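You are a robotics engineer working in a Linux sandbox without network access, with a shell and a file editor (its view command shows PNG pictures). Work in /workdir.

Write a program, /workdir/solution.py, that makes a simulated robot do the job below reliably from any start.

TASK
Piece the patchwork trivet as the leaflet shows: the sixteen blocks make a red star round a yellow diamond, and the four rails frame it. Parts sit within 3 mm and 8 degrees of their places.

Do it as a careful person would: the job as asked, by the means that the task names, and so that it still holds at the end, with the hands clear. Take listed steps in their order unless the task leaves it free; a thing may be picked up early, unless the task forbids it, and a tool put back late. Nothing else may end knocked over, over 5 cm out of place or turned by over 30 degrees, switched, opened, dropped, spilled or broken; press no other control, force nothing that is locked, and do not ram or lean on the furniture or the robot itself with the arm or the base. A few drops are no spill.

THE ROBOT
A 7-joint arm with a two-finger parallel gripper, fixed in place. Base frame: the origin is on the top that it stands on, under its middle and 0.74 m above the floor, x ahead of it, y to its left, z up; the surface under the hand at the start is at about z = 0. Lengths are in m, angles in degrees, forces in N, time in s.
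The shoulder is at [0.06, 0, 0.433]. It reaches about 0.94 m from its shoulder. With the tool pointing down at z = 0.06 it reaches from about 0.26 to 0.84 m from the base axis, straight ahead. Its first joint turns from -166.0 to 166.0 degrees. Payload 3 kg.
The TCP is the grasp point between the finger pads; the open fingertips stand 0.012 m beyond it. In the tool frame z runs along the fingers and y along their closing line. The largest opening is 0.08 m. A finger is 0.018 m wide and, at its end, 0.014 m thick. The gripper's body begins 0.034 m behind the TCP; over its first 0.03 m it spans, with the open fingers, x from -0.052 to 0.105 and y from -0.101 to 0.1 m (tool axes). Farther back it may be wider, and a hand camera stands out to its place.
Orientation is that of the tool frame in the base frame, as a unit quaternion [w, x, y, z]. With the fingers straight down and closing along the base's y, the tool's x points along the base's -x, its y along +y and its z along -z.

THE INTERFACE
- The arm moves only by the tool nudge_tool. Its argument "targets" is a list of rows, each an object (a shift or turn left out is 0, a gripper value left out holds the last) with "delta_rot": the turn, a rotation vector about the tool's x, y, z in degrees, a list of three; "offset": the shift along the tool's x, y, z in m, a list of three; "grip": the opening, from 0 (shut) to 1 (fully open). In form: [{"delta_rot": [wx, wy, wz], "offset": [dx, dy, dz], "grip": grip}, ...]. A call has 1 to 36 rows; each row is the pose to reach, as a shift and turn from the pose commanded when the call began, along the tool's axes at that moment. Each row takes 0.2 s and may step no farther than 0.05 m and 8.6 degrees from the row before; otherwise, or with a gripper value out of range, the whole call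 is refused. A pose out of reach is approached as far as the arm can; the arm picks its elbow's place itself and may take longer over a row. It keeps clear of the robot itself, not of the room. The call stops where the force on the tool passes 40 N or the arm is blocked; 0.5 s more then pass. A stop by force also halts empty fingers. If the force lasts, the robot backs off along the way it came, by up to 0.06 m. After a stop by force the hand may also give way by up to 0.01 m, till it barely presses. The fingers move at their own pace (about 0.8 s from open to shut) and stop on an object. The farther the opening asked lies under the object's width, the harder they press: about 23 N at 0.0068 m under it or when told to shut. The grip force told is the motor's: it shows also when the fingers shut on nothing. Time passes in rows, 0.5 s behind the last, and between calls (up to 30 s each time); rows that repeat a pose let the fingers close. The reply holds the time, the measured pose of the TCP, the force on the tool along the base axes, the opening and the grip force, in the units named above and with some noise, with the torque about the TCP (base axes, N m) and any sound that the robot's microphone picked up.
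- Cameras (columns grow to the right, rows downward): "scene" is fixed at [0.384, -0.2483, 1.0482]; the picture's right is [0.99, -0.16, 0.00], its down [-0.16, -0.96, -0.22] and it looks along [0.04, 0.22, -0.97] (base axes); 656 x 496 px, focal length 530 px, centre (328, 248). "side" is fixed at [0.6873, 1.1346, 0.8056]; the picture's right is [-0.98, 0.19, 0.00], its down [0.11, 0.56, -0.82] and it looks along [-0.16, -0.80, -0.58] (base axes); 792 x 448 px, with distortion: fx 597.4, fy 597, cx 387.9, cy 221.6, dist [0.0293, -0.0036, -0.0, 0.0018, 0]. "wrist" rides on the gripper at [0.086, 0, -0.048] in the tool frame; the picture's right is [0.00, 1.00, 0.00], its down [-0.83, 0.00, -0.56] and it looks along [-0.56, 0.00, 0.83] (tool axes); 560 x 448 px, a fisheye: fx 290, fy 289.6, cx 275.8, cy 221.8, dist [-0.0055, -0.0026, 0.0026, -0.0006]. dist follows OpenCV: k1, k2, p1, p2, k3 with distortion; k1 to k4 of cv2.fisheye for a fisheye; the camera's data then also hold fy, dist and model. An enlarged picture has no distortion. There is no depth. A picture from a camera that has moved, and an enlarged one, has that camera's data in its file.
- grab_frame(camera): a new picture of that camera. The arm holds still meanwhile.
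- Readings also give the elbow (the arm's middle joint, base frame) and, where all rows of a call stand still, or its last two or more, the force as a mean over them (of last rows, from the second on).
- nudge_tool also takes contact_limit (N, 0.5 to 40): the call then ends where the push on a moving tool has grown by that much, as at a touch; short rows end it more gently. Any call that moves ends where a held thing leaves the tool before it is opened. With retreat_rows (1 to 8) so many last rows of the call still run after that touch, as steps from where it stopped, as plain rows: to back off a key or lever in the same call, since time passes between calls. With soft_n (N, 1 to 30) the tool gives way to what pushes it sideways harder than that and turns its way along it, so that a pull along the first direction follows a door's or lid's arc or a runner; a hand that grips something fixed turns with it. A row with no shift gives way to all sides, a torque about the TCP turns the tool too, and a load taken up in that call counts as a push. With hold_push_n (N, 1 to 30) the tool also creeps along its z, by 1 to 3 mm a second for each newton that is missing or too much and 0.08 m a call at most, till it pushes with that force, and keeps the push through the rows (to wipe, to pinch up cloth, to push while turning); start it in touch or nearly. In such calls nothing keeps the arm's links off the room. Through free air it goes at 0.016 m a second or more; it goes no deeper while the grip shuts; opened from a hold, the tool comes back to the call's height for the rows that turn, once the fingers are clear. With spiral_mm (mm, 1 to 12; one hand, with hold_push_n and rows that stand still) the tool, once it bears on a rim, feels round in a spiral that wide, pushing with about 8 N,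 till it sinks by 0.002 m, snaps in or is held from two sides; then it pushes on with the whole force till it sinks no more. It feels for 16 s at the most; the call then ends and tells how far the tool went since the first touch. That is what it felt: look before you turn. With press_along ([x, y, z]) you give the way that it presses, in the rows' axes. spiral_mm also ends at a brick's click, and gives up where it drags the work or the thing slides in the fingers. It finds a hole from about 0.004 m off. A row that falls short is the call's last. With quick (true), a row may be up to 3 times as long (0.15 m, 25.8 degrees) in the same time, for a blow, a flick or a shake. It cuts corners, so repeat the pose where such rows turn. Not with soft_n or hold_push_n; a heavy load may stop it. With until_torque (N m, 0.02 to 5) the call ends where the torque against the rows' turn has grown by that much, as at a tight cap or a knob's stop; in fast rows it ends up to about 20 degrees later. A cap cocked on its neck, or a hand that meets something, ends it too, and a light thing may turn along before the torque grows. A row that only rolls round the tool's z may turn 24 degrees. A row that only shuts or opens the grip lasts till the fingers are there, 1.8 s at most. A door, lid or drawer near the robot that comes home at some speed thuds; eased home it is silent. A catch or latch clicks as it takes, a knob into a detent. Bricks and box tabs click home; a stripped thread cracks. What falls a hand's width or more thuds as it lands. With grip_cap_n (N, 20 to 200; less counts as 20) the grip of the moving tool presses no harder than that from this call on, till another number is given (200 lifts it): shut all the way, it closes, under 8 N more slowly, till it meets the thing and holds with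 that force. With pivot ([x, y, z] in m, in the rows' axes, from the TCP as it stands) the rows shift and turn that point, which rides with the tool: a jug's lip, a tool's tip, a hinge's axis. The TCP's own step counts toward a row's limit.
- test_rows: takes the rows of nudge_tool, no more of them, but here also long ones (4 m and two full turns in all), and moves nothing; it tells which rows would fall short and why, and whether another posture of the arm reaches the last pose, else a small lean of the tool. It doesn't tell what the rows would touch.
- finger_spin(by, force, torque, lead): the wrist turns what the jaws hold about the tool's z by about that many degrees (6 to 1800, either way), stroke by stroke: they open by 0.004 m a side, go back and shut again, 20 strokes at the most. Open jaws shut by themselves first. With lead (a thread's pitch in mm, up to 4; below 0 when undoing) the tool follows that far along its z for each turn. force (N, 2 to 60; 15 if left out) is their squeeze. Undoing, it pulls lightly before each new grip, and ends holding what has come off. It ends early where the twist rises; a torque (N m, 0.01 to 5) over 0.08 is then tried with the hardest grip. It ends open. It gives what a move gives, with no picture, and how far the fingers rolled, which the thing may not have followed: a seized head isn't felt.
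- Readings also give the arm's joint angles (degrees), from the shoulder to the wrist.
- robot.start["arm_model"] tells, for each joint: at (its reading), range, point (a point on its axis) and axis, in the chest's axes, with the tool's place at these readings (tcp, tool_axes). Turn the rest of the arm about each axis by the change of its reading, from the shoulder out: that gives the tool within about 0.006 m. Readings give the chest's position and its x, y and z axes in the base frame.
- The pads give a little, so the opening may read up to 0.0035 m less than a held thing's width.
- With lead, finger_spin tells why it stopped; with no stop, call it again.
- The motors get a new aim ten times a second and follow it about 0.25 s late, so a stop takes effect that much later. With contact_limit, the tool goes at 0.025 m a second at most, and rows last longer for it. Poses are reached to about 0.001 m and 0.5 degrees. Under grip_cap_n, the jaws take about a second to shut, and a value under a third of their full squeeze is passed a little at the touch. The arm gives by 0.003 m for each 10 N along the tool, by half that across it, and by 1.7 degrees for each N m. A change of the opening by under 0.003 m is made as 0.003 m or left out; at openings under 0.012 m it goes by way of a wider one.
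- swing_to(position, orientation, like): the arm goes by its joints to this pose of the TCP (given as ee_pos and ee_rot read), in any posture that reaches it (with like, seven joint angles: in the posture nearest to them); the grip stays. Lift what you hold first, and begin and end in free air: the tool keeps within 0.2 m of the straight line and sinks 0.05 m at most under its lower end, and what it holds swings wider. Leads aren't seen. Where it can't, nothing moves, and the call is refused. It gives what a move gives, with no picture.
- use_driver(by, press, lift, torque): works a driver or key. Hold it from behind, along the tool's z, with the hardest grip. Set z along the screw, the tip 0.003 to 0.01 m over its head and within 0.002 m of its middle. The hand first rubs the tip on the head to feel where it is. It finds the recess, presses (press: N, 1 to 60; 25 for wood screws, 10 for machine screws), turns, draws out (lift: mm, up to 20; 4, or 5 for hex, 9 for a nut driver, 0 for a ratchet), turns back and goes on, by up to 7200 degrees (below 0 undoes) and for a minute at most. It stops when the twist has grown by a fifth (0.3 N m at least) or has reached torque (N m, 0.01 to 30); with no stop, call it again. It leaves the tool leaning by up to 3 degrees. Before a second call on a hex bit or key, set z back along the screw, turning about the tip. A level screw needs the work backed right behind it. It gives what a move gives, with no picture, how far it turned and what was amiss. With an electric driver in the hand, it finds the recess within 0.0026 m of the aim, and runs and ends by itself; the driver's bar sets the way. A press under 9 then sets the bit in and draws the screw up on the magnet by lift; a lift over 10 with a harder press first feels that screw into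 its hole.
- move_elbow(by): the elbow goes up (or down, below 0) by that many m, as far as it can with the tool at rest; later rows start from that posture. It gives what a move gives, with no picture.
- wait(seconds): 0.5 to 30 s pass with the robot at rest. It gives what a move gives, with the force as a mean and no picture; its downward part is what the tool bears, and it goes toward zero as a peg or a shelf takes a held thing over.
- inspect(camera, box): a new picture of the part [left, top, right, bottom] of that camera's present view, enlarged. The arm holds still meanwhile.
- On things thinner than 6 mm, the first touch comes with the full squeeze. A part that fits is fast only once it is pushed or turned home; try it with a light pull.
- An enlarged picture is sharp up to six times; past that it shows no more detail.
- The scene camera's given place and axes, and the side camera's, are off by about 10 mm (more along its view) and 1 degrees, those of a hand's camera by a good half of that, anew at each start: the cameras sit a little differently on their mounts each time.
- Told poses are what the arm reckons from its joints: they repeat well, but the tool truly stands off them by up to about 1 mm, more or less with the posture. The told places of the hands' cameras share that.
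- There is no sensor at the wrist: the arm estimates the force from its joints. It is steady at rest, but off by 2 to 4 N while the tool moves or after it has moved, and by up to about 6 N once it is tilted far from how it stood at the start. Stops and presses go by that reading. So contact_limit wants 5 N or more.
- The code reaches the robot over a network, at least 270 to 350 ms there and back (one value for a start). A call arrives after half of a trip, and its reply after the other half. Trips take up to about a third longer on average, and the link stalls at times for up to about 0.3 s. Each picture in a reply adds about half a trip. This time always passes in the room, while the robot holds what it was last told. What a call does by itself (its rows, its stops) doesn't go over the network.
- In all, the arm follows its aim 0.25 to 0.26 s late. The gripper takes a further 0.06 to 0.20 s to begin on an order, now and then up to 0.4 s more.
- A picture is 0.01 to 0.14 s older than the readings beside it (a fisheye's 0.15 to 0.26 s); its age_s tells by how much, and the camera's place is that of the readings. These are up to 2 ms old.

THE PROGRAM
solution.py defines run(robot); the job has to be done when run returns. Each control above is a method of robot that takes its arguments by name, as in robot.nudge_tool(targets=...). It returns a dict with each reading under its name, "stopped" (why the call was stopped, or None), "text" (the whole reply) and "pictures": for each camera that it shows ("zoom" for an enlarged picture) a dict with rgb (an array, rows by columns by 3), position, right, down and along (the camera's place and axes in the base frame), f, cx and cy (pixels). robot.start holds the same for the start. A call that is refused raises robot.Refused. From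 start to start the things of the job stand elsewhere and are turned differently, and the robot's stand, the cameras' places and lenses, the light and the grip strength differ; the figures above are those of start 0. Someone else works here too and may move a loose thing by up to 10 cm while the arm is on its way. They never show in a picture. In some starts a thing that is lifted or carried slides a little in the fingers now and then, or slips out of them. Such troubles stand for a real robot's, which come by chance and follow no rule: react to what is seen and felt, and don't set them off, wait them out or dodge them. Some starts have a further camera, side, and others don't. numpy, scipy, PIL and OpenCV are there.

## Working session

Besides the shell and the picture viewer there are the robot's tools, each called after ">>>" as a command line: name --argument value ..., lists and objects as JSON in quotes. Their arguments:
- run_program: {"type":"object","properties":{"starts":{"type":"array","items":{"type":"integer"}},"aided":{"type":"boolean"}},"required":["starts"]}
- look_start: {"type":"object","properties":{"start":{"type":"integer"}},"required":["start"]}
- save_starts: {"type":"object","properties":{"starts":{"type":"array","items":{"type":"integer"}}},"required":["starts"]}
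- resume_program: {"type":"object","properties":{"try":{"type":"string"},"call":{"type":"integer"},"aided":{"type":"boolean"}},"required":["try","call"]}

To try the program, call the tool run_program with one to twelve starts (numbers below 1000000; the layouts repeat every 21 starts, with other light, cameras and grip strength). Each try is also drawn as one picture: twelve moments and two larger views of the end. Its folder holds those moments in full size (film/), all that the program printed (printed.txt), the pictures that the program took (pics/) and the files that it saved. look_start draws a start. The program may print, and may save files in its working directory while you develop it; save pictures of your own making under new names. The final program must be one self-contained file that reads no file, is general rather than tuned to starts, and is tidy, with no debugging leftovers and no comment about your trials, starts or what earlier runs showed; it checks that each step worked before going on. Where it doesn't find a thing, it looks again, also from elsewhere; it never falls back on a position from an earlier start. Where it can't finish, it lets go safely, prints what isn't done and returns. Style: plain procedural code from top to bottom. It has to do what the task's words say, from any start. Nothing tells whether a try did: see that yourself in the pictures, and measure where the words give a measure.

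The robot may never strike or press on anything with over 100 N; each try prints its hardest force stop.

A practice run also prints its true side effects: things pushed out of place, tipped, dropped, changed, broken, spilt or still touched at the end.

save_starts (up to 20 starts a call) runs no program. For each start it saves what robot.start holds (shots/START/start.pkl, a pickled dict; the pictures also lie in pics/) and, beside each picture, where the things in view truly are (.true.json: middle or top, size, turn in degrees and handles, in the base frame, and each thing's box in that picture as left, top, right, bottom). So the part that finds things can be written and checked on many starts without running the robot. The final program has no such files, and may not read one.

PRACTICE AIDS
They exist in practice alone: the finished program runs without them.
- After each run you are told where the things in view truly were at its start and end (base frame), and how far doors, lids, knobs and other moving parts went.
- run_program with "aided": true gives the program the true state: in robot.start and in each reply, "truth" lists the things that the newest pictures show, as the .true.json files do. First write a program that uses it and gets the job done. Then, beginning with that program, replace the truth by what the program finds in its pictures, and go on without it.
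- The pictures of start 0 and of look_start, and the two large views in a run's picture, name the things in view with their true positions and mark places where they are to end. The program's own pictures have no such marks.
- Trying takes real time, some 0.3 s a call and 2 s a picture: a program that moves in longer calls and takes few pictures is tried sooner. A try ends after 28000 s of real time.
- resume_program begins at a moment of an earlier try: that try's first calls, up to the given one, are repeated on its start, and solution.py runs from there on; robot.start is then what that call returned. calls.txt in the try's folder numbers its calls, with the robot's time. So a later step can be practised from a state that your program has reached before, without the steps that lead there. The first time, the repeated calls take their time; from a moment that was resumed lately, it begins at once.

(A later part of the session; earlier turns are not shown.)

>>> run_program --starts '[315,316,317,318,319,320,321,322,323,324,325]' --aided false

```text
start 315: the program ran to its end; ended at 1140 s after 677 calls; force stops 0; side effects: none; picture: runs/036_start315/film.png
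truly, at the start (base frame, m): trivet backboard middle [0.421, 0.043, 0.013], turned 52.0 degrees; cream quilt block middle [0.741, 0.249, 0.015], turned 134.0 degrees; red and cream quilt block middle [0.431, 0.301, 0.007], turned -129.0 degrees; red and cream quilt block middle [0.688, 0.302, 0.015], turned 135.0 degrees; cream quilt block middle [0.567, 0.182, 0.015], turned -132.0 degrees; red and cream quilt block middle [0.734, 0.136, 0.015], turned -44.0 degrees; blue and yellow quilt block middle [0.283, -0.102, 0.015], turned -42.0 degrees; blue and yellow quilt block middle [0.794, 0.196, 0.015], turned 133.0 degrees; red and cream quilt block middle [0.628, 0.242, 0.015], turned 46.0 degrees; red and cream quilt block middle [0.681, 0.189, 0.015], turned 42.0 degrees; blue and yellow quilt block middle [0.336, -0.155, 0.015], turned 45.0 degrees; blue and yellow quilt block middle [0.23, -0.049, 0.015], turned -43.0 degrees; red and cream quilt block middle [0.684, 0.048, 0.015], turned -76.0 degrees; cream quilt block middle [0.437, -0.196, 0.013], turned -41.0 degrees; red and cream quilt block middle [0.612, -0.018, 0.007], turned -19.0 degrees; red and cream quilt block middle [0.487, 0.389, 0.007], turned 9.0 degrees
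truly, at the end (base frame, m): trivet backboard middle [0.421, 0.043, 0.013], turned 52.0 degrees; cream quilt block middle [0.409, 0.139, 0.018], turned -128.0 degrees; red and cream quilt block middle [0.49, 0.018, 0.018], turned -128.0 degrees; red and cream quilt block middle [0.353, 0.066, 0.018], turned 52.0 degrees; cream quilt block middle [0.517, 0.055, 0.018], turned -129.0 degrees; red and cream quilt block middle [0.361, 0.003, 0.018], turned -128.0 degrees; blue and yellow quilt block middle [0.389, 0.039, 0.018], turned -38.0 degrees; blue and yellow quilt block middle [0.417, 0.075, 0.018], turned -128.0 degrees; red and cream quilt block middle [0.462, -0.018, 0.018], turned -38.0 degrees; red and cream quilt block middle [0.482, 0.084, 0.018], turned 52.0 degrees; blue and yellow quilt block middle [0.454, 0.047, 0.018], turned 142.0 degrees; blue and yellow quilt block middle [0.425, 0.011, 0.018], turned 52.0 degrees; red and cream quilt block middle [0.397, -0.026, 0.018], turned 142.0 degrees; cream quilt block middle [0.324, 0.03, 0.018], turned 142.0 degrees; red and cream quilt block middle [0.446, 0.112, 0.018], turned -38.0 degrees; red and cream quilt block middle [0.381, 0.103, 0.018], turned 142.0 degrees
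Trouble with a cream part: it slipped out of the fingers
Trouble with a red part: it slipped out of the fingers
Trouble with a red part: it slipped out of the fingers
The trivet is pieced.

start 316: the program ran to its end; ended at 1273 s after 740 calls; force stops 2, the hardest at 40 N; side effects: none; picture: runs/036_start316/film.png
truly, at the start (base frame, m): trivet backboard middle [0.425, -0.019, 0.013], turned -135.0 degrees; cream quilt block middle [0.731, 0.241, 0.015], turned 132.0 degrees; red and cream quilt block middle [0.511, 0.275, 0.015], turned 8.0 degrees; red and cream quilt block middle [0.679, 0.296, 0.015], turned 134.0 degrees; cream quilt block middle [0.531, 0.174, 0.015], turned -35.0 degrees; red and cream quilt block middle [0.745, 0.085, 0.013], turned 122.0 degrees; blue and yellow quilt block middle [0.275, -0.111, 0.015], turned -40.0 degrees; blue and yellow quilt block middle [0.818, 0.157, 0.013], turned 37.0 degrees; red and cream quilt block middle [0.617, 0.237, 0.015], turned 44.0 degrees; red and cream quilt block middle [0.669, 0.183, 0.015], turned 41.0 degrees; blue and yellow quilt block middle [0.33, -0.162, 0.015], turned 47.0 degrees; blue and yellow quilt block middle [0.22, -0.06, 0.015], turned -40.0 degrees; red and cream quilt block middle [0.677, 0.049, 0.015], turned -146.0 degrees; cream quilt block middle [0.386, -0.213, 0.015], turned 137.0 degrees; red and cream quilt block middle [0.607, 0.125, 0.015], turned -138.0 degrees; red and cream quilt block middle [0.55, 0.508, 0.007], turned 127.0 degrees
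truly, at the end (base frame, m): trivet backboard middle [0.425, -0.02, 0.013], turned -135.0 degrees; cream quilt block middle [0.425, 0.079, 0.018], turned -135.0 degrees; red and cream quilt block middle [0.49, 0.013, 0.018], turned 45.0 degrees; red and cream quilt block middle [0.392, 0.045, 0.018], turned 135.0 degrees; cream quilt block middle [0.426, -0.117, 0.018], turned -135.0 degrees; red and cream quilt block middle [0.36, -0.053, 0.018], turned -135.0 degrees; blue and yellow quilt block middle [0.424, 0.013, 0.018], turned -135.0 degrees; blue and yellow quilt block middle [0.393, -0.02, 0.018], turned -45.0 degrees; red and cream quilt block middle [0.457, 0.046, 0.018], turned -45.0 degrees; red and cream quilt block middle [0.393, -0.085, 0.018], turned 135.0 degrees; blue and yellow quilt block middle [0.459, -0.019, 0.018], turned 135.0 degrees; blue and yellow quilt block middle [0.425, -0.053, 0.018], turned 46.0 degrees; red and cream quilt block middle [0.458, -0.084, 0.018], turned -44.0 degrees; cream quilt block middle [0.523, -0.02, 0.018], turned -134.0 degrees; red and cream quilt block middle [0.491, -0.052, 0.018], turned -135.0 degrees; red and cream quilt block middle [0.36, 0.012, 0.018], turned 45.0 degrees
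The trivet is pieced.

start 317: the program ran to its end; ended at 1126 s after 680 calls; force stops 0; side effects: none; picture: runs/036_start317/film.png
truly, at the start (base frame, m): trivet backboard middle [0.396, -0.026, 0.013], turned -137.0 degrees; cream quilt block middle [0.735, 0.211, 0.015], turned 77.0 degrees; red and cream quilt block middle [0.358, 0.271, 0.007], turned -139.0 degrees; red and cream quilt block middle [0.663, 0.27, 0.015], turned 165.0 degrees; cream quilt block middle [0.508, 0.132, 0.015], turned 101.0 degrees; red and cream quilt block middle [0.681, 0.056, 0.015], turned -93.0 degrees; blue and yellow quilt block middle [0.225, -0.128, 0.015], turned 126.0 degrees; blue and yellow quilt block middle [0.776, 0.152, 0.015], turned 148.0 degrees; red and cream quilt block middle [0.608, 0.219, 0.015], turned 176.0 degrees; red and cream quilt block middle [0.645, 0.154, 0.015], turned 42.0 degrees; blue and yellow quilt block middle [0.289, -0.181, 0.015], turned 46.0 degrees; blue and yellow quilt block middle [0.181, -0.077, 0.015], turned -42.0 degrees; red and cream quilt block middle [0.619, 0.006, 0.015], turned 124.0 degrees; cream quilt block middle [0.37, -0.236, 0.015], turned -99.0 degrees; red and cream quilt block middle [0.576, 0.09, 0.015], turned 121.0 degrees; red and cream quilt block middle [0.461, 0.307, 0.007], turned -77.0 degrees
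truly, at the end (base frame, m): trivet backboard middle [0.396, -0.026, 0.013], turned -137.0 degrees; cream quilt block middle [0.4, 0.072, 0.018], turned -48.0 degrees; red and cream quilt block middle [0.425, -0.092, 0.018], turned -48.0 degrees; red and cream quilt block middle [0.366, 0.04, 0.018], turned 133.0 degrees; cream quilt block middle [0.493, -0.031, 0.018], turned 132.0 degrees; red and cream quilt block middle [0.332, 0.01, 0.018], turned 43.0 degrees; blue and yellow quilt block middle [0.363, -0.025, 0.018], turned -48.0 degrees; blue and yellow quilt block middle [0.398, 0.007, 0.018], turned -137.0 degrees; red and cream quilt block middle [0.431, 0.038, 0.018], turned -48.0 degrees; red and cream quilt block middle [0.463, 0.004, 0.018], turned 42.0 degrees; blue and yellow quilt block middle [0.428, -0.027, 0.018], turned 133.0 degrees; blue and yellow quilt block middle [0.394, -0.059, 0.018], turned 43.0 degrees; red and cream quilt block middle [0.361, -0.089, 0.018], turned 133.0 degrees; cream quilt block middle [0.391, -0.123, 0.018], turned -138.0 degrees; red and cream quilt block middle [0.459, -0.061, 0.018], turned -138.0 degrees; red and cream quilt block middle [0.329, -0.056, 0.018], turned -138.0 degrees
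Trouble with a red part: it slipped out of the fingers
The trivet is pieced.

start 318: the program ran to its end; ended at 2831 s after 1622 calls; force stops 1, the hardest at 41 N; side effects: none; picture: runs/036_start318/film.png
truly, at the start (base frame, m): trivet backboard middle [0.426, -0.026, 0.013], turned -136.0 degrees; cream quilt block middle [0.705, 0.214, 0.015], turned 134.0 degrees; red and cream quilt block middle [0.384, 0.274, 0.007], turned 77.0 degrees; red and cream quilt block middle [0.652, 0.267, 0.015], turned 135.0 degrees; cream quilt block middle [0.532, 0.147, 0.015], turned -132.0 degrees; red and cream quilt block middle [0.675, 0.066, 0.015], turned 142.0 degrees; blue and yellow quilt block middle [0.267, -0.132, 0.015], turned 41.0 degrees; blue and yellow quilt block middle [0.766, 0.124, 0.015], turned -125.0 degrees; red and cream quilt block middle [0.592, 0.207, 0.015], turned 46.0 degrees; red and cream quilt block middle [0.688, 0.145, 0.015], turned -39.0 degrees; blue and yellow quilt block middle [0.301, -0.191, 0.015], turned 45.0 degrees; blue and yellow quilt block middle [0.207, -0.083, 0.015], turned -115.0 degrees; red and cream quilt block middle [0.623, 0.009, 0.015], turned -172.0 degrees; cream quilt block middle [0.395, -0.236, 0.014], turned -154.0 degrees; red and cream quilt block middle [0.574, 0.064, 0.015], turned 120.0 degrees; red and cream quilt block middle [0.434, 0.417, 0.007], turned -41.0 degrees
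truly, at the end (base frame, m): trivet backboard middle [0.425, -0.009, 0.013], turned -134.0 degrees; cream quilt block middle [0.426, -0.106, 0.018], turned 46.0 degrees; red and cream quilt block middle [0.361, -0.042, 0.018], turned -133.0 degrees; red and cream quilt block middle [0.392, 0.056, 0.018], turned 135.0 degrees; cream quilt block middle [0.523, -0.008, 0.018], turned -133.0 degrees; red and cream quilt block middle [0.394, -0.075, 0.018], turned 136.0 degrees; blue and yellow quilt block middle [0.458, -0.009, 0.018], turned 136.0 degrees; blue and yellow quilt block middle [0.424, 0.024, 0.018], turned -134.0 degrees; red and cream quilt block middle [0.49, 0.025, 0.018], turned 46.0 degrees; red and cream quilt block middle [0.457, 0.057, 0.018], turned -44.0 degrees; blue and yellow quilt block middle [0.393, -0.009, 0.018], turned -45.0 degrees; blue and yellow quilt block middle [0.425, -0.042, 0.018], turned 46.0 degrees; red and cream quilt block middle [0.458, -0.074, 0.018], turned -43.0 degrees; cream quilt block middle [0.328, -0.01, 0.018], turned 135.0 degrees; red and cream quilt block middle [0.491, -0.041, 0.018], turned -134.0 degrees; red and cream quilt block middle [0.359, 0.023, 0.018], turned 45.0 degrees
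Trouble with a blue part: it slipped out of the fingers
Trouble with a blue part: a loose part lies in the way
Trouble with a blue part: it slipped out of the fingers
Trouble with a blue part: it slipped out of the fingers
Trouble with a blue part: it slipped out of the fingers
Trouble with a red part: it slipped out of the fingers
Trouble with a rail part: it slipped out of the fingers
The trivet is pieced.

start 319: the program ran to its end; ended at 1052 s after 640 calls; force stops 0; side effects: none; picture: runs/036_start319/film.png
truly, at the start (base frame, m): trivet backboard middle [0.536, 0.048, 0.013], turned -132.0 degrees; cream quilt block middle [0.811, 0.32, 0.015], turned 134.0 degrees; red and cream quilt block middle [0.644, 0.398, 0.015], turned -137.0 degrees; red and cream quilt block middle [0.752, 0.39, 0.015], turned 43.0 degrees; cream quilt block middle [0.6, 0.224, 0.015], turned -176.0 degrees; red and cream quilt block middle [0.787, 0.193, 0.015], turned 76.0 degrees; blue and yellow quilt block middle [0.34, -0.028, 0.015], turned -40.0 degrees; blue and yellow quilt block middle [0.872, 0.225, 0.015], turned -131.0 degrees; red and cream quilt block middle [0.698, 0.313, 0.015], turned 46.0 degrees; red and cream quilt block middle [0.751, 0.26, 0.015], turned 42.0 degrees; blue and yellow quilt block middle [0.394, -0.08, 0.015], turned 47.0 degrees; blue and yellow quilt block middle [0.297, 0.048, 0.015], turned -126.0 degrees; red and cream quilt block middle [0.739, 0.129, 0.015], turned -167.0 degrees; cream quilt block middle [0.449, -0.131, 0.015], turned 137.0 degrees; red and cream quilt block middle [0.691, 0.2, 0.015], turned -137.0 degrees; red and cream quilt block middle [0.705, 0.426, 0.015], turned -47.0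 degrees
truly, at the end (base frame, m): trivet backboard middle [0.52, 0.077, 0.013], turned -131.0 degrees; cream quilt block middle [0.423, 0.071, 0.018], turned 139.0 degrees; red and cream quilt block middle [0.457, 0.039, 0.018], turned -132.0 degrees; red and cream quilt block middle [0.452, 0.105, 0.018], turned 49.0 degrees; cream quilt block middle [0.618, 0.083, 0.018], turned 139.0 degrees; red and cream quilt block middle [0.583, 0.113, 0.018], turned 49.0 degrees; blue and yellow quilt block middle [0.523, 0.044, 0.018], turned 49.0 degrees; blue and yellow quilt block middle [0.488, 0.075, 0.018], turned -41.0 degrees; red and cream quilt block middle [0.548, 0.144, 0.018], turned -41.0 degrees; red and cream quilt block middle [0.492, 0.009, 0.018], turned 139.0 degrees; blue and yellow quilt block middle [0.553, 0.079, 0.018], turned 139.0 degrees; blue and yellow quilt block middle [0.518, 0.109, 0.018], turned -131.0 degrees; red and cream quilt block middle [0.557, 0.013, 0.018], turned -41.0 degrees; cream quilt block middle [0.526, -0.021, 0.018], turned 139.0 degrees; red and cream quilt block middle [0.587, 0.048, 0.018], turned -132.0 degrees; red and cream quilt block middle [0.484, 0.139, 0.018], turned 139.0 degrees
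Trouble with a cream part: it slipped out of the fingers
The trivet is pieced.

start 320: the program ran to its end; ended at 1140 s after 682 calls; force stops 0; side effects: none; picture: runs/036_start320/film.png
truly, at the start (base frame, m): trivet backboard middle [0.263, 0.216, 0.013], turned -173.0 degrees; cream quilt block middle [0.348, 0.6, 0.015], turned 179.0 degrees; red and cream quilt block middle [0.031, 0.431, 0.007], turned 50.0 degrees; red and cream quilt block middle [0.273, 0.6, 0.015], turned -180.0 degrees; cream quilt block middle [0.273, 0.43, 0.015], turned -87.0 degrees; red and cream quilt block middle [0.423, 0.515, 0.015], turned 1.0 degrees; blue and yellow quilt block middle [0.264, 0.01, 0.015], turned 6.0 degrees; blue and yellow quilt block middle [0.431, 0.63, 0.015], turned 96.0 degrees; red and cream quilt block middle [0.276, 0.541, 0.015], turned 92.0 degrees; red and cream quilt block middle [0.348, 0.515, 0.015], turned 87.0 degrees; blue and yellow quilt block middle [0.339, 0.014, 0.015], turned 93.0 degrees; blue and yellow quilt block middle [0.199, 0.005, 0.015], turned 0.0 degrees; red and cream quilt block middle [0.423, 0.43, 0.015], turned -179.0 degrees; cream quilt block middle [0.414, 0.017, 0.015], turned -177.0 degrees; red and cream quilt block middle [0.337, 0.393, 0.015], turned 4.0 degrees; red and cream quilt block middle [0.153, 0.62, 0.013], turned -103.0 degrees
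truly, at the end (base frame, m): trivet backboard middle [0.267, 0.24, 0.013], turned -173.0 degrees; cream quilt block middle [0.207, 0.162, 0.018], turned -82.0 degrees; red and cream quilt block middle [0.298, 0.174, 0.018], turned -172.0 degrees; red and cream quilt block middle [0.253, 0.168, 0.018], turned -82.0 degrees; cream quilt block middle [0.327, 0.317, 0.018], turned -82.0 degrees; red and cream quilt block middle [0.196, 0.253, 0.018], turned -173.0 degrees; blue and yellow quilt block middle [0.241, 0.26, 0.018], turned -82.0 degrees; blue and yellow quilt block middle [0.247, 0.214, 0.018], turned 7.0 degrees; red and cream quilt block middle [0.236, 0.305, 0.018], turned 8.0 degrees; red and cream quilt block middle [0.281, 0.311, 0.018], turned 98.0 degrees; blue and yellow quilt block middle [0.287, 0.266, 0.018], turned -173.0 degrees; blue and yellow quilt block middle [0.293, 0.22, 0.018], turned 97.0 degrees; red and cream quilt block middle [0.338, 0.225, 0.018], turned 7.0 degrees; cream quilt block middle [0.344, 0.181, 0.018], turned -173.0 degrees; red and cream quilt block middle [0.333, 0.271, 0.018], turned -83.0 degrees; red and cream quilt block middle [0.202, 0.208, 0.018], turned 97.0 degrees
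The trivet is pieced.

start 321: the program ran to its end; ended at 1099 s after 649 calls; force stops 0; side effects: none; picture: runs/036_start321/film.png
truly, at the start (base frame, m): trivet backboard middle [0.443, -0.016, 0.013], turned -48.0 degrees; cream quilt block middle [0.733, 0.25, 0.015], turned 135.0 degrees; red and cream quilt block middle [0.442, 0.428, 0.007], turned -87.0 degrees; red and cream quilt block middle [0.678, 0.301, 0.015], turned 137.0 degrees; cream quilt block middle [0.562, 0.178, 0.015], turned -130.0 degrees; red and cream quilt block middle [0.736, 0.1, 0.015], turned -54.0 degrees; blue and yellow quilt block middle [0.278, -0.108, 0.015], turned -40.0 degrees; blue and yellow quilt block middle [0.779, 0.169, 0.015], turned -168.0 degrees; red and cream quilt block middle [0.624, 0.249, 0.015], turned -29.0 degrees; red and cream quilt block middle [0.688, 0.142, 0.015], turned -139.0 degrees; blue and yellow quilt block middle [0.34, -0.154, 0.015], turned -29.0 degrees; blue and yellow quilt block middle [0.224, -0.057, 0.015], turned -41.0 degrees; red and cream quilt block middle [0.67, 0.075, 0.015], turned 137.0 degrees; cream quilt block middle [0.386, -0.224, 0.015], turned -37.0 degrees; red and cream quilt block middle [0.616, 0.126, 0.015], turned -135.0 degrees; red and cream quilt block middle [0.524, 0.519, 0.007], turned 87.0 degrees
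truly, at the end (base frame, m): trivet backboard middle [0.434, -0.009, 0.013], turned -45.0 degrees; cream quilt block middle [0.337, -0.009, 0.018], turned 133.0 degrees; red and cream quilt block middle [0.467, 0.055, 0.018], turned -45.0 degrees; red and cream quilt block middle [0.402, -0.075, 0.018], turned 135.0 degrees; cream quilt block middle [0.434, 0.088, 0.018], turned -135.0 degrees; red and cream quilt block middle [0.37, 0.023, 0.018], turned 43.0 degrees; blue and yellow quilt block middle [0.402, -0.009, 0.018], turned -46.0 degrees; blue and yellow quilt block middle [0.435, 0.023, 0.018], turned -136.0 degrees; red and cream quilt block middle [0.499, 0.023, 0.018], turned 45.0 degrees; red and cream quilt block middle [0.467, -0.074, 0.018], turned -45.0 degrees; blue and yellow quilt block middle [0.468, -0.009, 0.018], turned 135.0 degrees; blue and yellow quilt block middle [0.435, -0.041, 0.018], turned 44.0 degrees; red and cream quilt block middle [0.402, 0.056, 0.018], turned 135.0 degrees; cream quilt block middle [0.435, -0.107, 0.018], turned -45.0 degrees; red and cream quilt block middle [0.5, -0.042, 0.018], turned -135.0 degrees; red and cream quilt block middle [0.37, -0.042, 0.018], turned -135.0 degrees
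Trouble with a blue part: it slipped out of the fingers
The trivet is pieced.

start 322: the program ran to its end; ended at 1120 s after 670 calls; force stops 0; side effects: none; picture: runs/036_start322/film.png
truly, at the start (base frame, m): trivet backboard middle [0.416, -0.055, 0.013], turned -133.0 degrees; cream quilt block middle [0.708, 0.209, 0.015], turned 133.0 degrees; red and cream quilt block middle [0.527, 0.306, 0.013], turned 140.0 degrees; red and cream quilt block middle [0.656, 0.262, 0.015], turned 135.0 degrees; cream quilt block middle [0.534, 0.143, 0.015], turned -133.0 degrees; red and cream quilt block middle [0.599, 0.106, 0.015], turned -53.0 degrees; blue and yellow quilt block middle [0.226, -0.121, 0.015], turned -39.0 degrees; blue and yellow quilt block middle [0.77, 0.145, 0.015], turned 163.0 degrees; red and cream quilt block middle [0.593, 0.225, 0.015], turned -36.0 degrees; red and cream quilt block middle [0.632, 0.165, 0.015], turned -132.0 degrees; blue and yellow quilt block middle [0.282, -0.171, 0.015], turned 49.0 degrees; blue and yellow quilt block middle [0.174, -0.041, 0.015], turned 42.0 degrees; red and cream quilt block middle [0.613, 0.014, 0.015], turned 122.0 degrees; cream quilt block middle [0.338, -0.22, 0.015], turned 138.0 degrees; red and cream quilt block middle [0.554, 0.058, 0.015], turned -58.0 degrees; red and cream quilt block middle [0.49, 0.395, 0.007], turned 133.0 degrees
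truly, at the end (base frame, m): trivet backboard middle [0.407, -0.022, 0.013], turned -132.0 degrees; cream quilt block middle [0.309, -0.027, 0.018], turned -42.0 degrees; red and cream quilt block middle [0.343, -0.058, 0.018], turned -132.0 degrees; red and cream quilt block middle [0.371, 0.041, 0.018], turned 138.0 degrees; cream quilt block middle [0.402, 0.076, 0.018], turned -132.0 degrees; red and cream quilt block middle [0.47, 0.014, 0.018], turned 48.0 degrees; blue and yellow quilt block middle [0.375, -0.023, 0.018], turned -42.0 degrees; blue and yellow quilt block middle [0.405, 0.011, 0.018], turned -132.0 degrees; red and cream quilt block middle [0.436, 0.045, 0.018], turned -42.0 degrees; red and cream quilt block middle [0.377, -0.088, 0.018], turned 137.0 degrees; blue and yellow quilt block middle [0.439, -0.02, 0.018], turned 138.0 degrees; blue and yellow quilt block middle [0.409, -0.054, 0.018], turned 48.0 degrees; red and cream quilt block middle [0.443, -0.085, 0.018], turned -42.0 degrees; cream quilt block middle [0.504, -0.017, 0.018], turned -132.0 degrees; red and cream quilt block middle [0.473, -0.051, 0.018], turned -132.0 degrees; red and cream quilt block middle [0.34, 0.007, 0.018], turned 48.0 degrees
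The trivet is pieced.

start 323: the program ran to its end; ended at 1186 s after 697 calls; force stops 0; side effects: none; picture: runs/036_start323/film.png
truly, at the start (base frame, m): trivet backboard middle [0.501, 0.016, 0.013], turned 144.0 degrees; cream quilt block middle [0.776, 0.285, 0.015], turned 134.0 degrees; red and cream quilt block middle [0.415, 0.394, 0.007], turned 75.0 degrees; red and cream quilt block middle [0.723, 0.338, 0.015], turned 135.0 degrees; cream quilt block middle [0.569, 0.212, 0.015], turned 20.0 degrees; red and cream quilt block middle [0.769, 0.171, 0.015], turned -44.0 degrees; blue and yellow quilt block middle [0.304, -0.082, 0.015], turned -43.0 degrees; blue and yellow quilt block middle [0.853, 0.247, 0.015], turned -55.0 degrees; red and cream quilt block middle [0.648, 0.313, 0.015], turned -77.0 degrees; red and cream quilt block middle [0.716, 0.225, 0.015], turned 42.0 degrees; blue and yellow quilt block middle [0.356, -0.136, 0.015], turned 44.0 degrees; blue and yellow quilt block middle [0.252, -0.028, 0.015], turned -43.0 degrees; red and cream quilt block middle [0.709, 0.111, 0.015], turned 136.0 degrees; cream quilt block middle [0.435, -0.195, 0.015], turned -129.0 degrees; red and cream quilt block middle [0.656, 0.164, 0.015], turned -137.0 degrees; red and cream quilt block middle [0.608, 0.38, 0.015], turned -60.0 degrees
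truly, at the end (base frame, m): trivet backboard middle [0.48, 0.038, 0.013], turned 147.0 degrees; cream quilt block middle [0.459, 0.133, 0.018], turned 56.0 degrees; red and cream quilt block middle [0.434, 0.095, 0.018], turned 147.0 degrees; red and cream quilt block middle [0.409, 0.056, 0.018], turned 58.0 degrees; cream quilt block middle [0.575, 0.058, 0.018], turned -33.0 degrees; red and cream quilt block middle [0.462, -0.033, 0.018], turned 147.0 degrees; blue and yellow quilt block middle [0.487, 0.005, 0.018], turned 58.0 degrees; blue and yellow quilt block middle [0.448, 0.03, 0.018], turned -32.0 degrees; red and cream quilt block middle [0.499, 0.108, 0.018], turned -33.0 degrees; red and cream quilt block middle [0.537, 0.083, 0.018], turned 57.0 degrees; blue and yellow quilt block middle [0.512, 0.045, 0.018], turned 147.0 degrees; blue and yellow quilt block middle [0.473, 0.07, 0.018], turned -123.0 degrees; red and cream quilt block middle [0.551, 0.02, 0.018], turned -123.0 degrees; cream quilt block middle [0.501, -0.057, 0.018], turned -123.0 degrees; red and cream quilt block middle [0.526, -0.02, 0.018], turned -33.0 degrees; red and cream quilt block middle [0.424, -0.008, 0.018], turned -122.0 degrees
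Trouble with a red part: it slipped out of the fingers
Trouble with a blue part: it slipped out of the fingers
Trouble with a cream part: it slipped out of the fingers
The trivet is pieced.

start 324: the program ran to its end; ended at 1111 s after 681 calls; force stops 1, the hardest at 40 N; side effects: none; picture: runs/036_start324/film.png
truly, at the start (base frame, m): trivet backboard middle [0.457, -0.024, 0.013], turned -136.0 degrees; cream quilt block middle [0.741, 0.249, 0.015], turned 134.0 degrees; red and cream quilt block middle [0.575, 0.295, 0.015], turned 135.0 degrees; red and cream quilt block middle [0.703, 0.328, 0.015], turned 137.0 degrees; cream quilt block middle [0.567, 0.182, 0.015], turned -132.0 degrees; red and cream quilt block middle [0.719, 0.131, 0.015], turned 0.0 degrees; blue and yellow quilt block middle [0.283, -0.102, 0.015], turned -42.0 degrees; blue and yellow quilt block middle [0.823, 0.184, 0.015], turned -55.0 degrees; red and cream quilt block middle [0.628, 0.242, 0.015], turned 46.0 degrees; red and cream quilt block middle [0.681, 0.189, 0.015], turned 42.0 degrees; blue and yellow quilt block middle [0.336, -0.155, 0.015], turned 45.0 degrees; blue and yellow quilt block middle [0.23, -0.049, 0.015], turned -43.0 degrees; red and cream quilt block middle [0.674, 0.076, 0.015], turned 136.0 degrees; cream quilt block middle [0.389, -0.208, 0.015], turned 135.0 degrees; red and cream quilt block middle [0.621, 0.129, 0.015], turned -137.0 degrees; red and cream quilt block middle [0.523, 0.221, 0.015], turned -131.0 degrees
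truly, at the end (base frame, m): trivet backboard middle [0.443, 0.014, 0.013], turned -132.0 degrees; cream quilt block middle [0.346, 0.009, 0.018], turned 138.0 degrees; red and cream quilt block middle [0.408, 0.077, 0.018], turned 137.0 degrees; red and cream quilt block middle [0.376, 0.044, 0.018], turned 48.0 degrees; cream quilt block middle [0.448, -0.084, 0.018], turned -132.0 degrees; red and cream quilt block middle [0.478, -0.051, 0.018], turned -42.0 degrees; blue and yellow quilt block middle [0.442, 0.046, 0.018], turned -132.0 degrees; blue and yellow quilt block middle [0.411, 0.012, 0.018], turned -41.0 degrees; red and cream quilt block middle [0.38, -0.022, 0.018], turned -133.0 degrees; red and cream quilt block middle [0.473, 0.08, 0.018], turned -43.0 degrees; blue and yellow quilt block middle [0.476, 0.015, 0.018], turned 138.0 degrees; blue and yellow quilt block middle [0.445, -0.019, 0.018], turned 48.0 degrees; red and cream quilt block middle [0.414, -0.053, 0.018], turned 138.0 degrees; cream quilt block middle [0.54, 0.018, 0.018], turned 139.0 degrees; red and cream quilt block middle [0.509, -0.016, 0.018], turned -132.0 degrees; red and cream quilt block middle [0.506, 0.05, 0.018], turned 47.0 degrees
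Trouble with a blue part: it slipped out of the fingers
Trouble with a red part: it slipped out of the fingers
The trivet is pieced.

start 325: the program ran to its end; ended at 1066 s after 662 calls; force stops 0; side effects: none; picture: runs/036_start325/film.png
truly, at the start (base frame, m): trivet backboard middle [0.442, -0.008, 0.013], turned 35.0 degrees; cream quilt block middle [0.772, 0.238, 0.015], turned 110.0 degrees; red and cream quilt block middle [0.504, 0.204, 0.015], turned -38.0 degrees; red and cream quilt block middle [0.677, 0.324, 0.015], turned -19.0 degrees; cream quilt block middle [0.567, 0.182, 0.015], turned -132.0 degrees; red and cream quilt block middle [0.734, 0.136, 0.015], turned -44.0 degrees; blue and yellow quilt block middle [0.266, -0.108, 0.015], turned -39.0 degrees; blue and yellow quilt block middle [0.834, 0.174, 0.014], turned 31.0 degrees; red and cream quilt block middle [0.628, 0.242, 0.015], turned 46.0 degrees; red and cream quilt block middle [0.681, 0.189, 0.015], turned 42.0 degrees; blue and yellow quilt block middle [0.321, -0.158, 0.015], turned 48.0 degrees; blue and yellow quilt block middle [0.21, -0.058, 0.015], turned -40.0 degrees; red and cream quilt block middle [0.658, 0.054, 0.015], turned -101.0 degrees; cream quilt block middle [0.377, -0.208, 0.015], turned 138.0 degrees; red and cream quilt block middle [0.621, 0.129, 0.015], turned -137.0 degrees; red and cream quilt block middle [0.436, 0.404, 0.007], turned -160.0 degrees
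truly, at the end (base frame, m): trivet backboard middle [0.441, -0.008, 0.013], turned 35.0 degrees; cream quilt block middle [0.344, 0.009, 0.018], turned 125.0 degrees; red and cream quilt block middle [0.5, -0.052, 0.018], turned -145.0 degrees; red and cream quilt block middle [0.42, 0.062, 0.018], turned 124.0 degrees; cream quilt block middle [0.424, -0.105, 0.018], turned 125.0 degrees; red and cream quilt block middle [0.371, -0.029, 0.018], turned -145.0 degrees; blue and yellow quilt block middle [0.447, 0.024, 0.018], turned -145.0 degrees; blue and yellow quilt block middle [0.409, -0.003, 0.018], turned -55.0 degrees; red and cream quilt block middle [0.485, 0.051, 0.018], turned -55.0 degrees; red and cream quilt block middle [0.398, -0.066, 0.018], turned 125.0 degrees; blue and yellow quilt block middle [0.435, -0.04, 0.018], turned 35.0 degrees; blue and yellow quilt block middle [0.473, -0.014, 0.018], turned 125.0 degrees; red and cream quilt block middle [0.461, -0.078, 0.018], turned -55.0 degrees; cream quilt block middle [0.537, -0.025, 0.018], turned -146.0 degrees; red and cream quilt block middle [0.511, 0.012, 0.018], turned 35.0 degrees; red and cream quilt block middle [0.382, 0.035, 0.018], turned 35.0 degrees
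The trivet is pieced.
```

```bash
cd /workdir && ls runs/036_start315 runs/036_start315/film && ls runs/036_start315/pics | tail -5 && python -c "
from PIL import Image
print(Image.open('runs/036_start315/film.png').size)" && cat runs/036_start315/printed.txt | head; cmp <(cat src/[a-z]_*.py) solution.py && echo "solution is plain build"
```

```text
runs/036_start315:
calls.txt
film
film.png
pics
printed.txt
solution.py

runs/036_start315/film:
00_0s.png
01_33s.png
02_75s.png
03_131s.png
04_185s.png
05_255s.png
06_399s.png
07_550s.png
08_716s.png
09_841s.png
10_985s.png
11_1140s.png
720_wrist.png
730_zoom.json
730_zoom.png
732_zoom.json
732_zoom.png
(1280, 1000)
Trouble with a cream part: it slipped out of the fingers
Trouble with a red part: it slipped out of the fingers
Trouble with a red part: it slipped out of the fingers
The trivet is pieced.
solution is plain build
```

View /workdir/runs/036_start318/film.png

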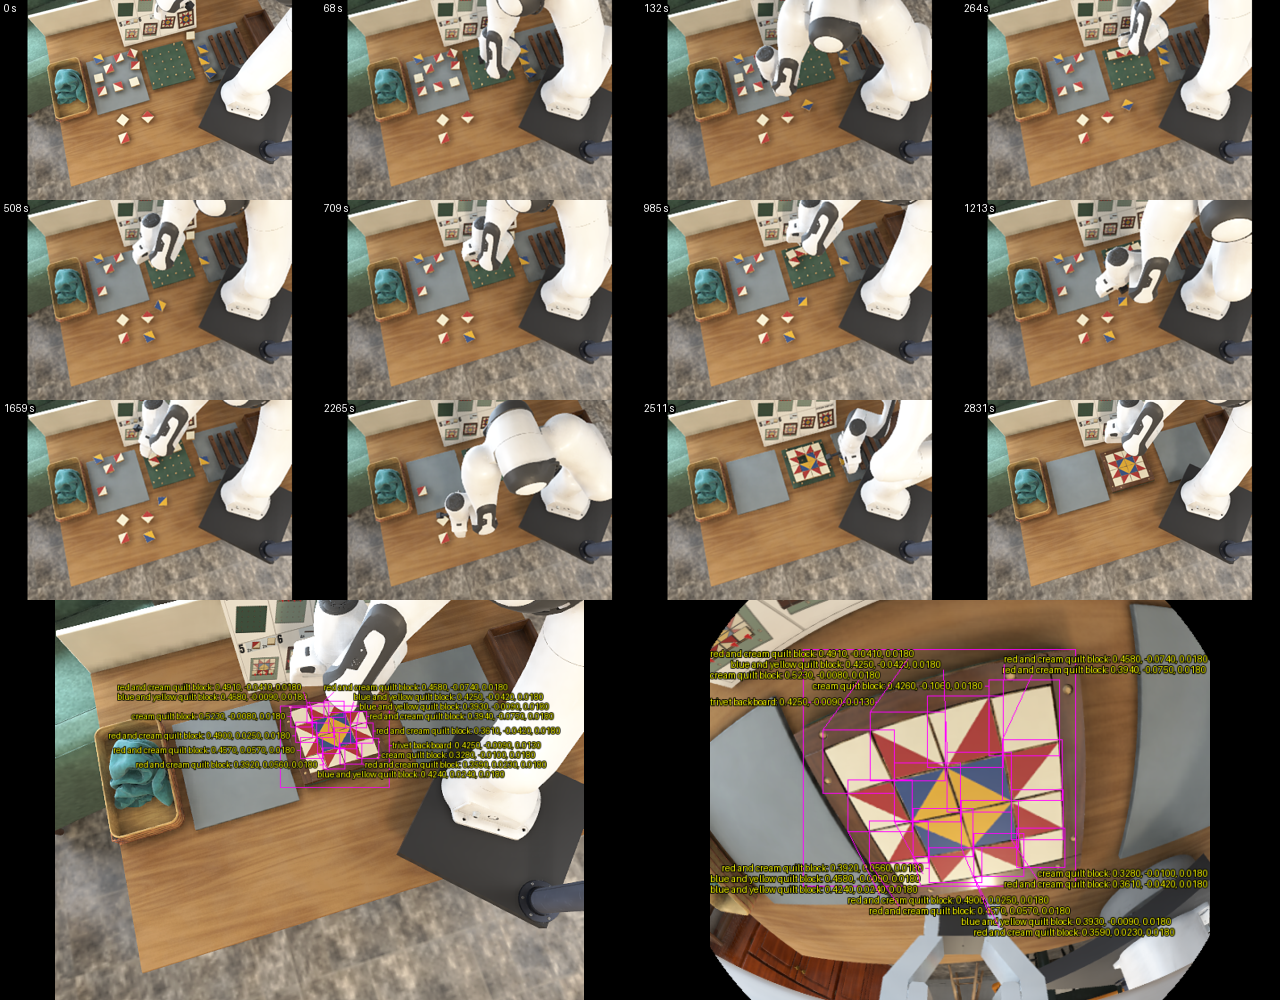

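```bash
cd /workdir && cat > dev/lastpics.py <<'EOF'
import sys, glob, os, cv2, numpy as np
out, dirs = sys.argv[1], sys.argv[2:]
tiles = []
for d in dirs:
    pics = sorted(glob.glob(d + '/pics/*_zoom.png'), key=lambda p: int(os.path.basename(p).split('_')[0]))
    im = cv2.imread(pics[-1]); h, w = im.shape[:2]; s = 520 / max(h, w)
    im = cv2.resize(im, None, fx=s, fy=s, interpolation=cv2.INTER_AREA)
    t = np.zeros((520, 520, 3), np.uint8); t[:im.shape[0], :im.shape[1]] = im[:520, :520]
    cv2.putText(t, os.path.basename(d) + ' ' + os.path.basename(pics[-1]), (5, 20), 0, .6, (0, 255, 255), 2)
    tiles.append(t)
while len(tiles) % 3: tiles.append(0 * tiles[0])
cv2.imwrite(out, np.vstack([np.hstack(tiles[i:i + 3]) for i in range(0, len(tiles), 3)]))
EOF
python dev/lastpics.py tmp/f1.png runs/036_start31[5-9] runs/036_start320; python dev/lastpics.py tmp/f2.png runs/036_start32[1-5]; for d in runs/036_*; do echo $d $(tail -1 $d/calls.txt | cut -c1-100); done
```

```text
runs/036_start315 676 1140.0 s nudge_tool
runs/036_start316 740 1272.7 s nudge_tool
runs/036_start317 672 1126.1 s nudge_tool
runs/036_start318 1620 2831.2 s nudge_tool
runs/036_start319 640 1052.3 s nudge_tool
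runs/036_start320 679 1140.0 s nudge_tool
runs/036_start321 647 1098.5 s nudge_tool
runs/036_start322 669 1120.2 s nudge_tool
runs/036_start323 697 1186.1 s nudge_tool
runs/036_start324 681 1110.5 s nudge_tool
runs/036_start325 662 1065.6 s nudge_tool
```

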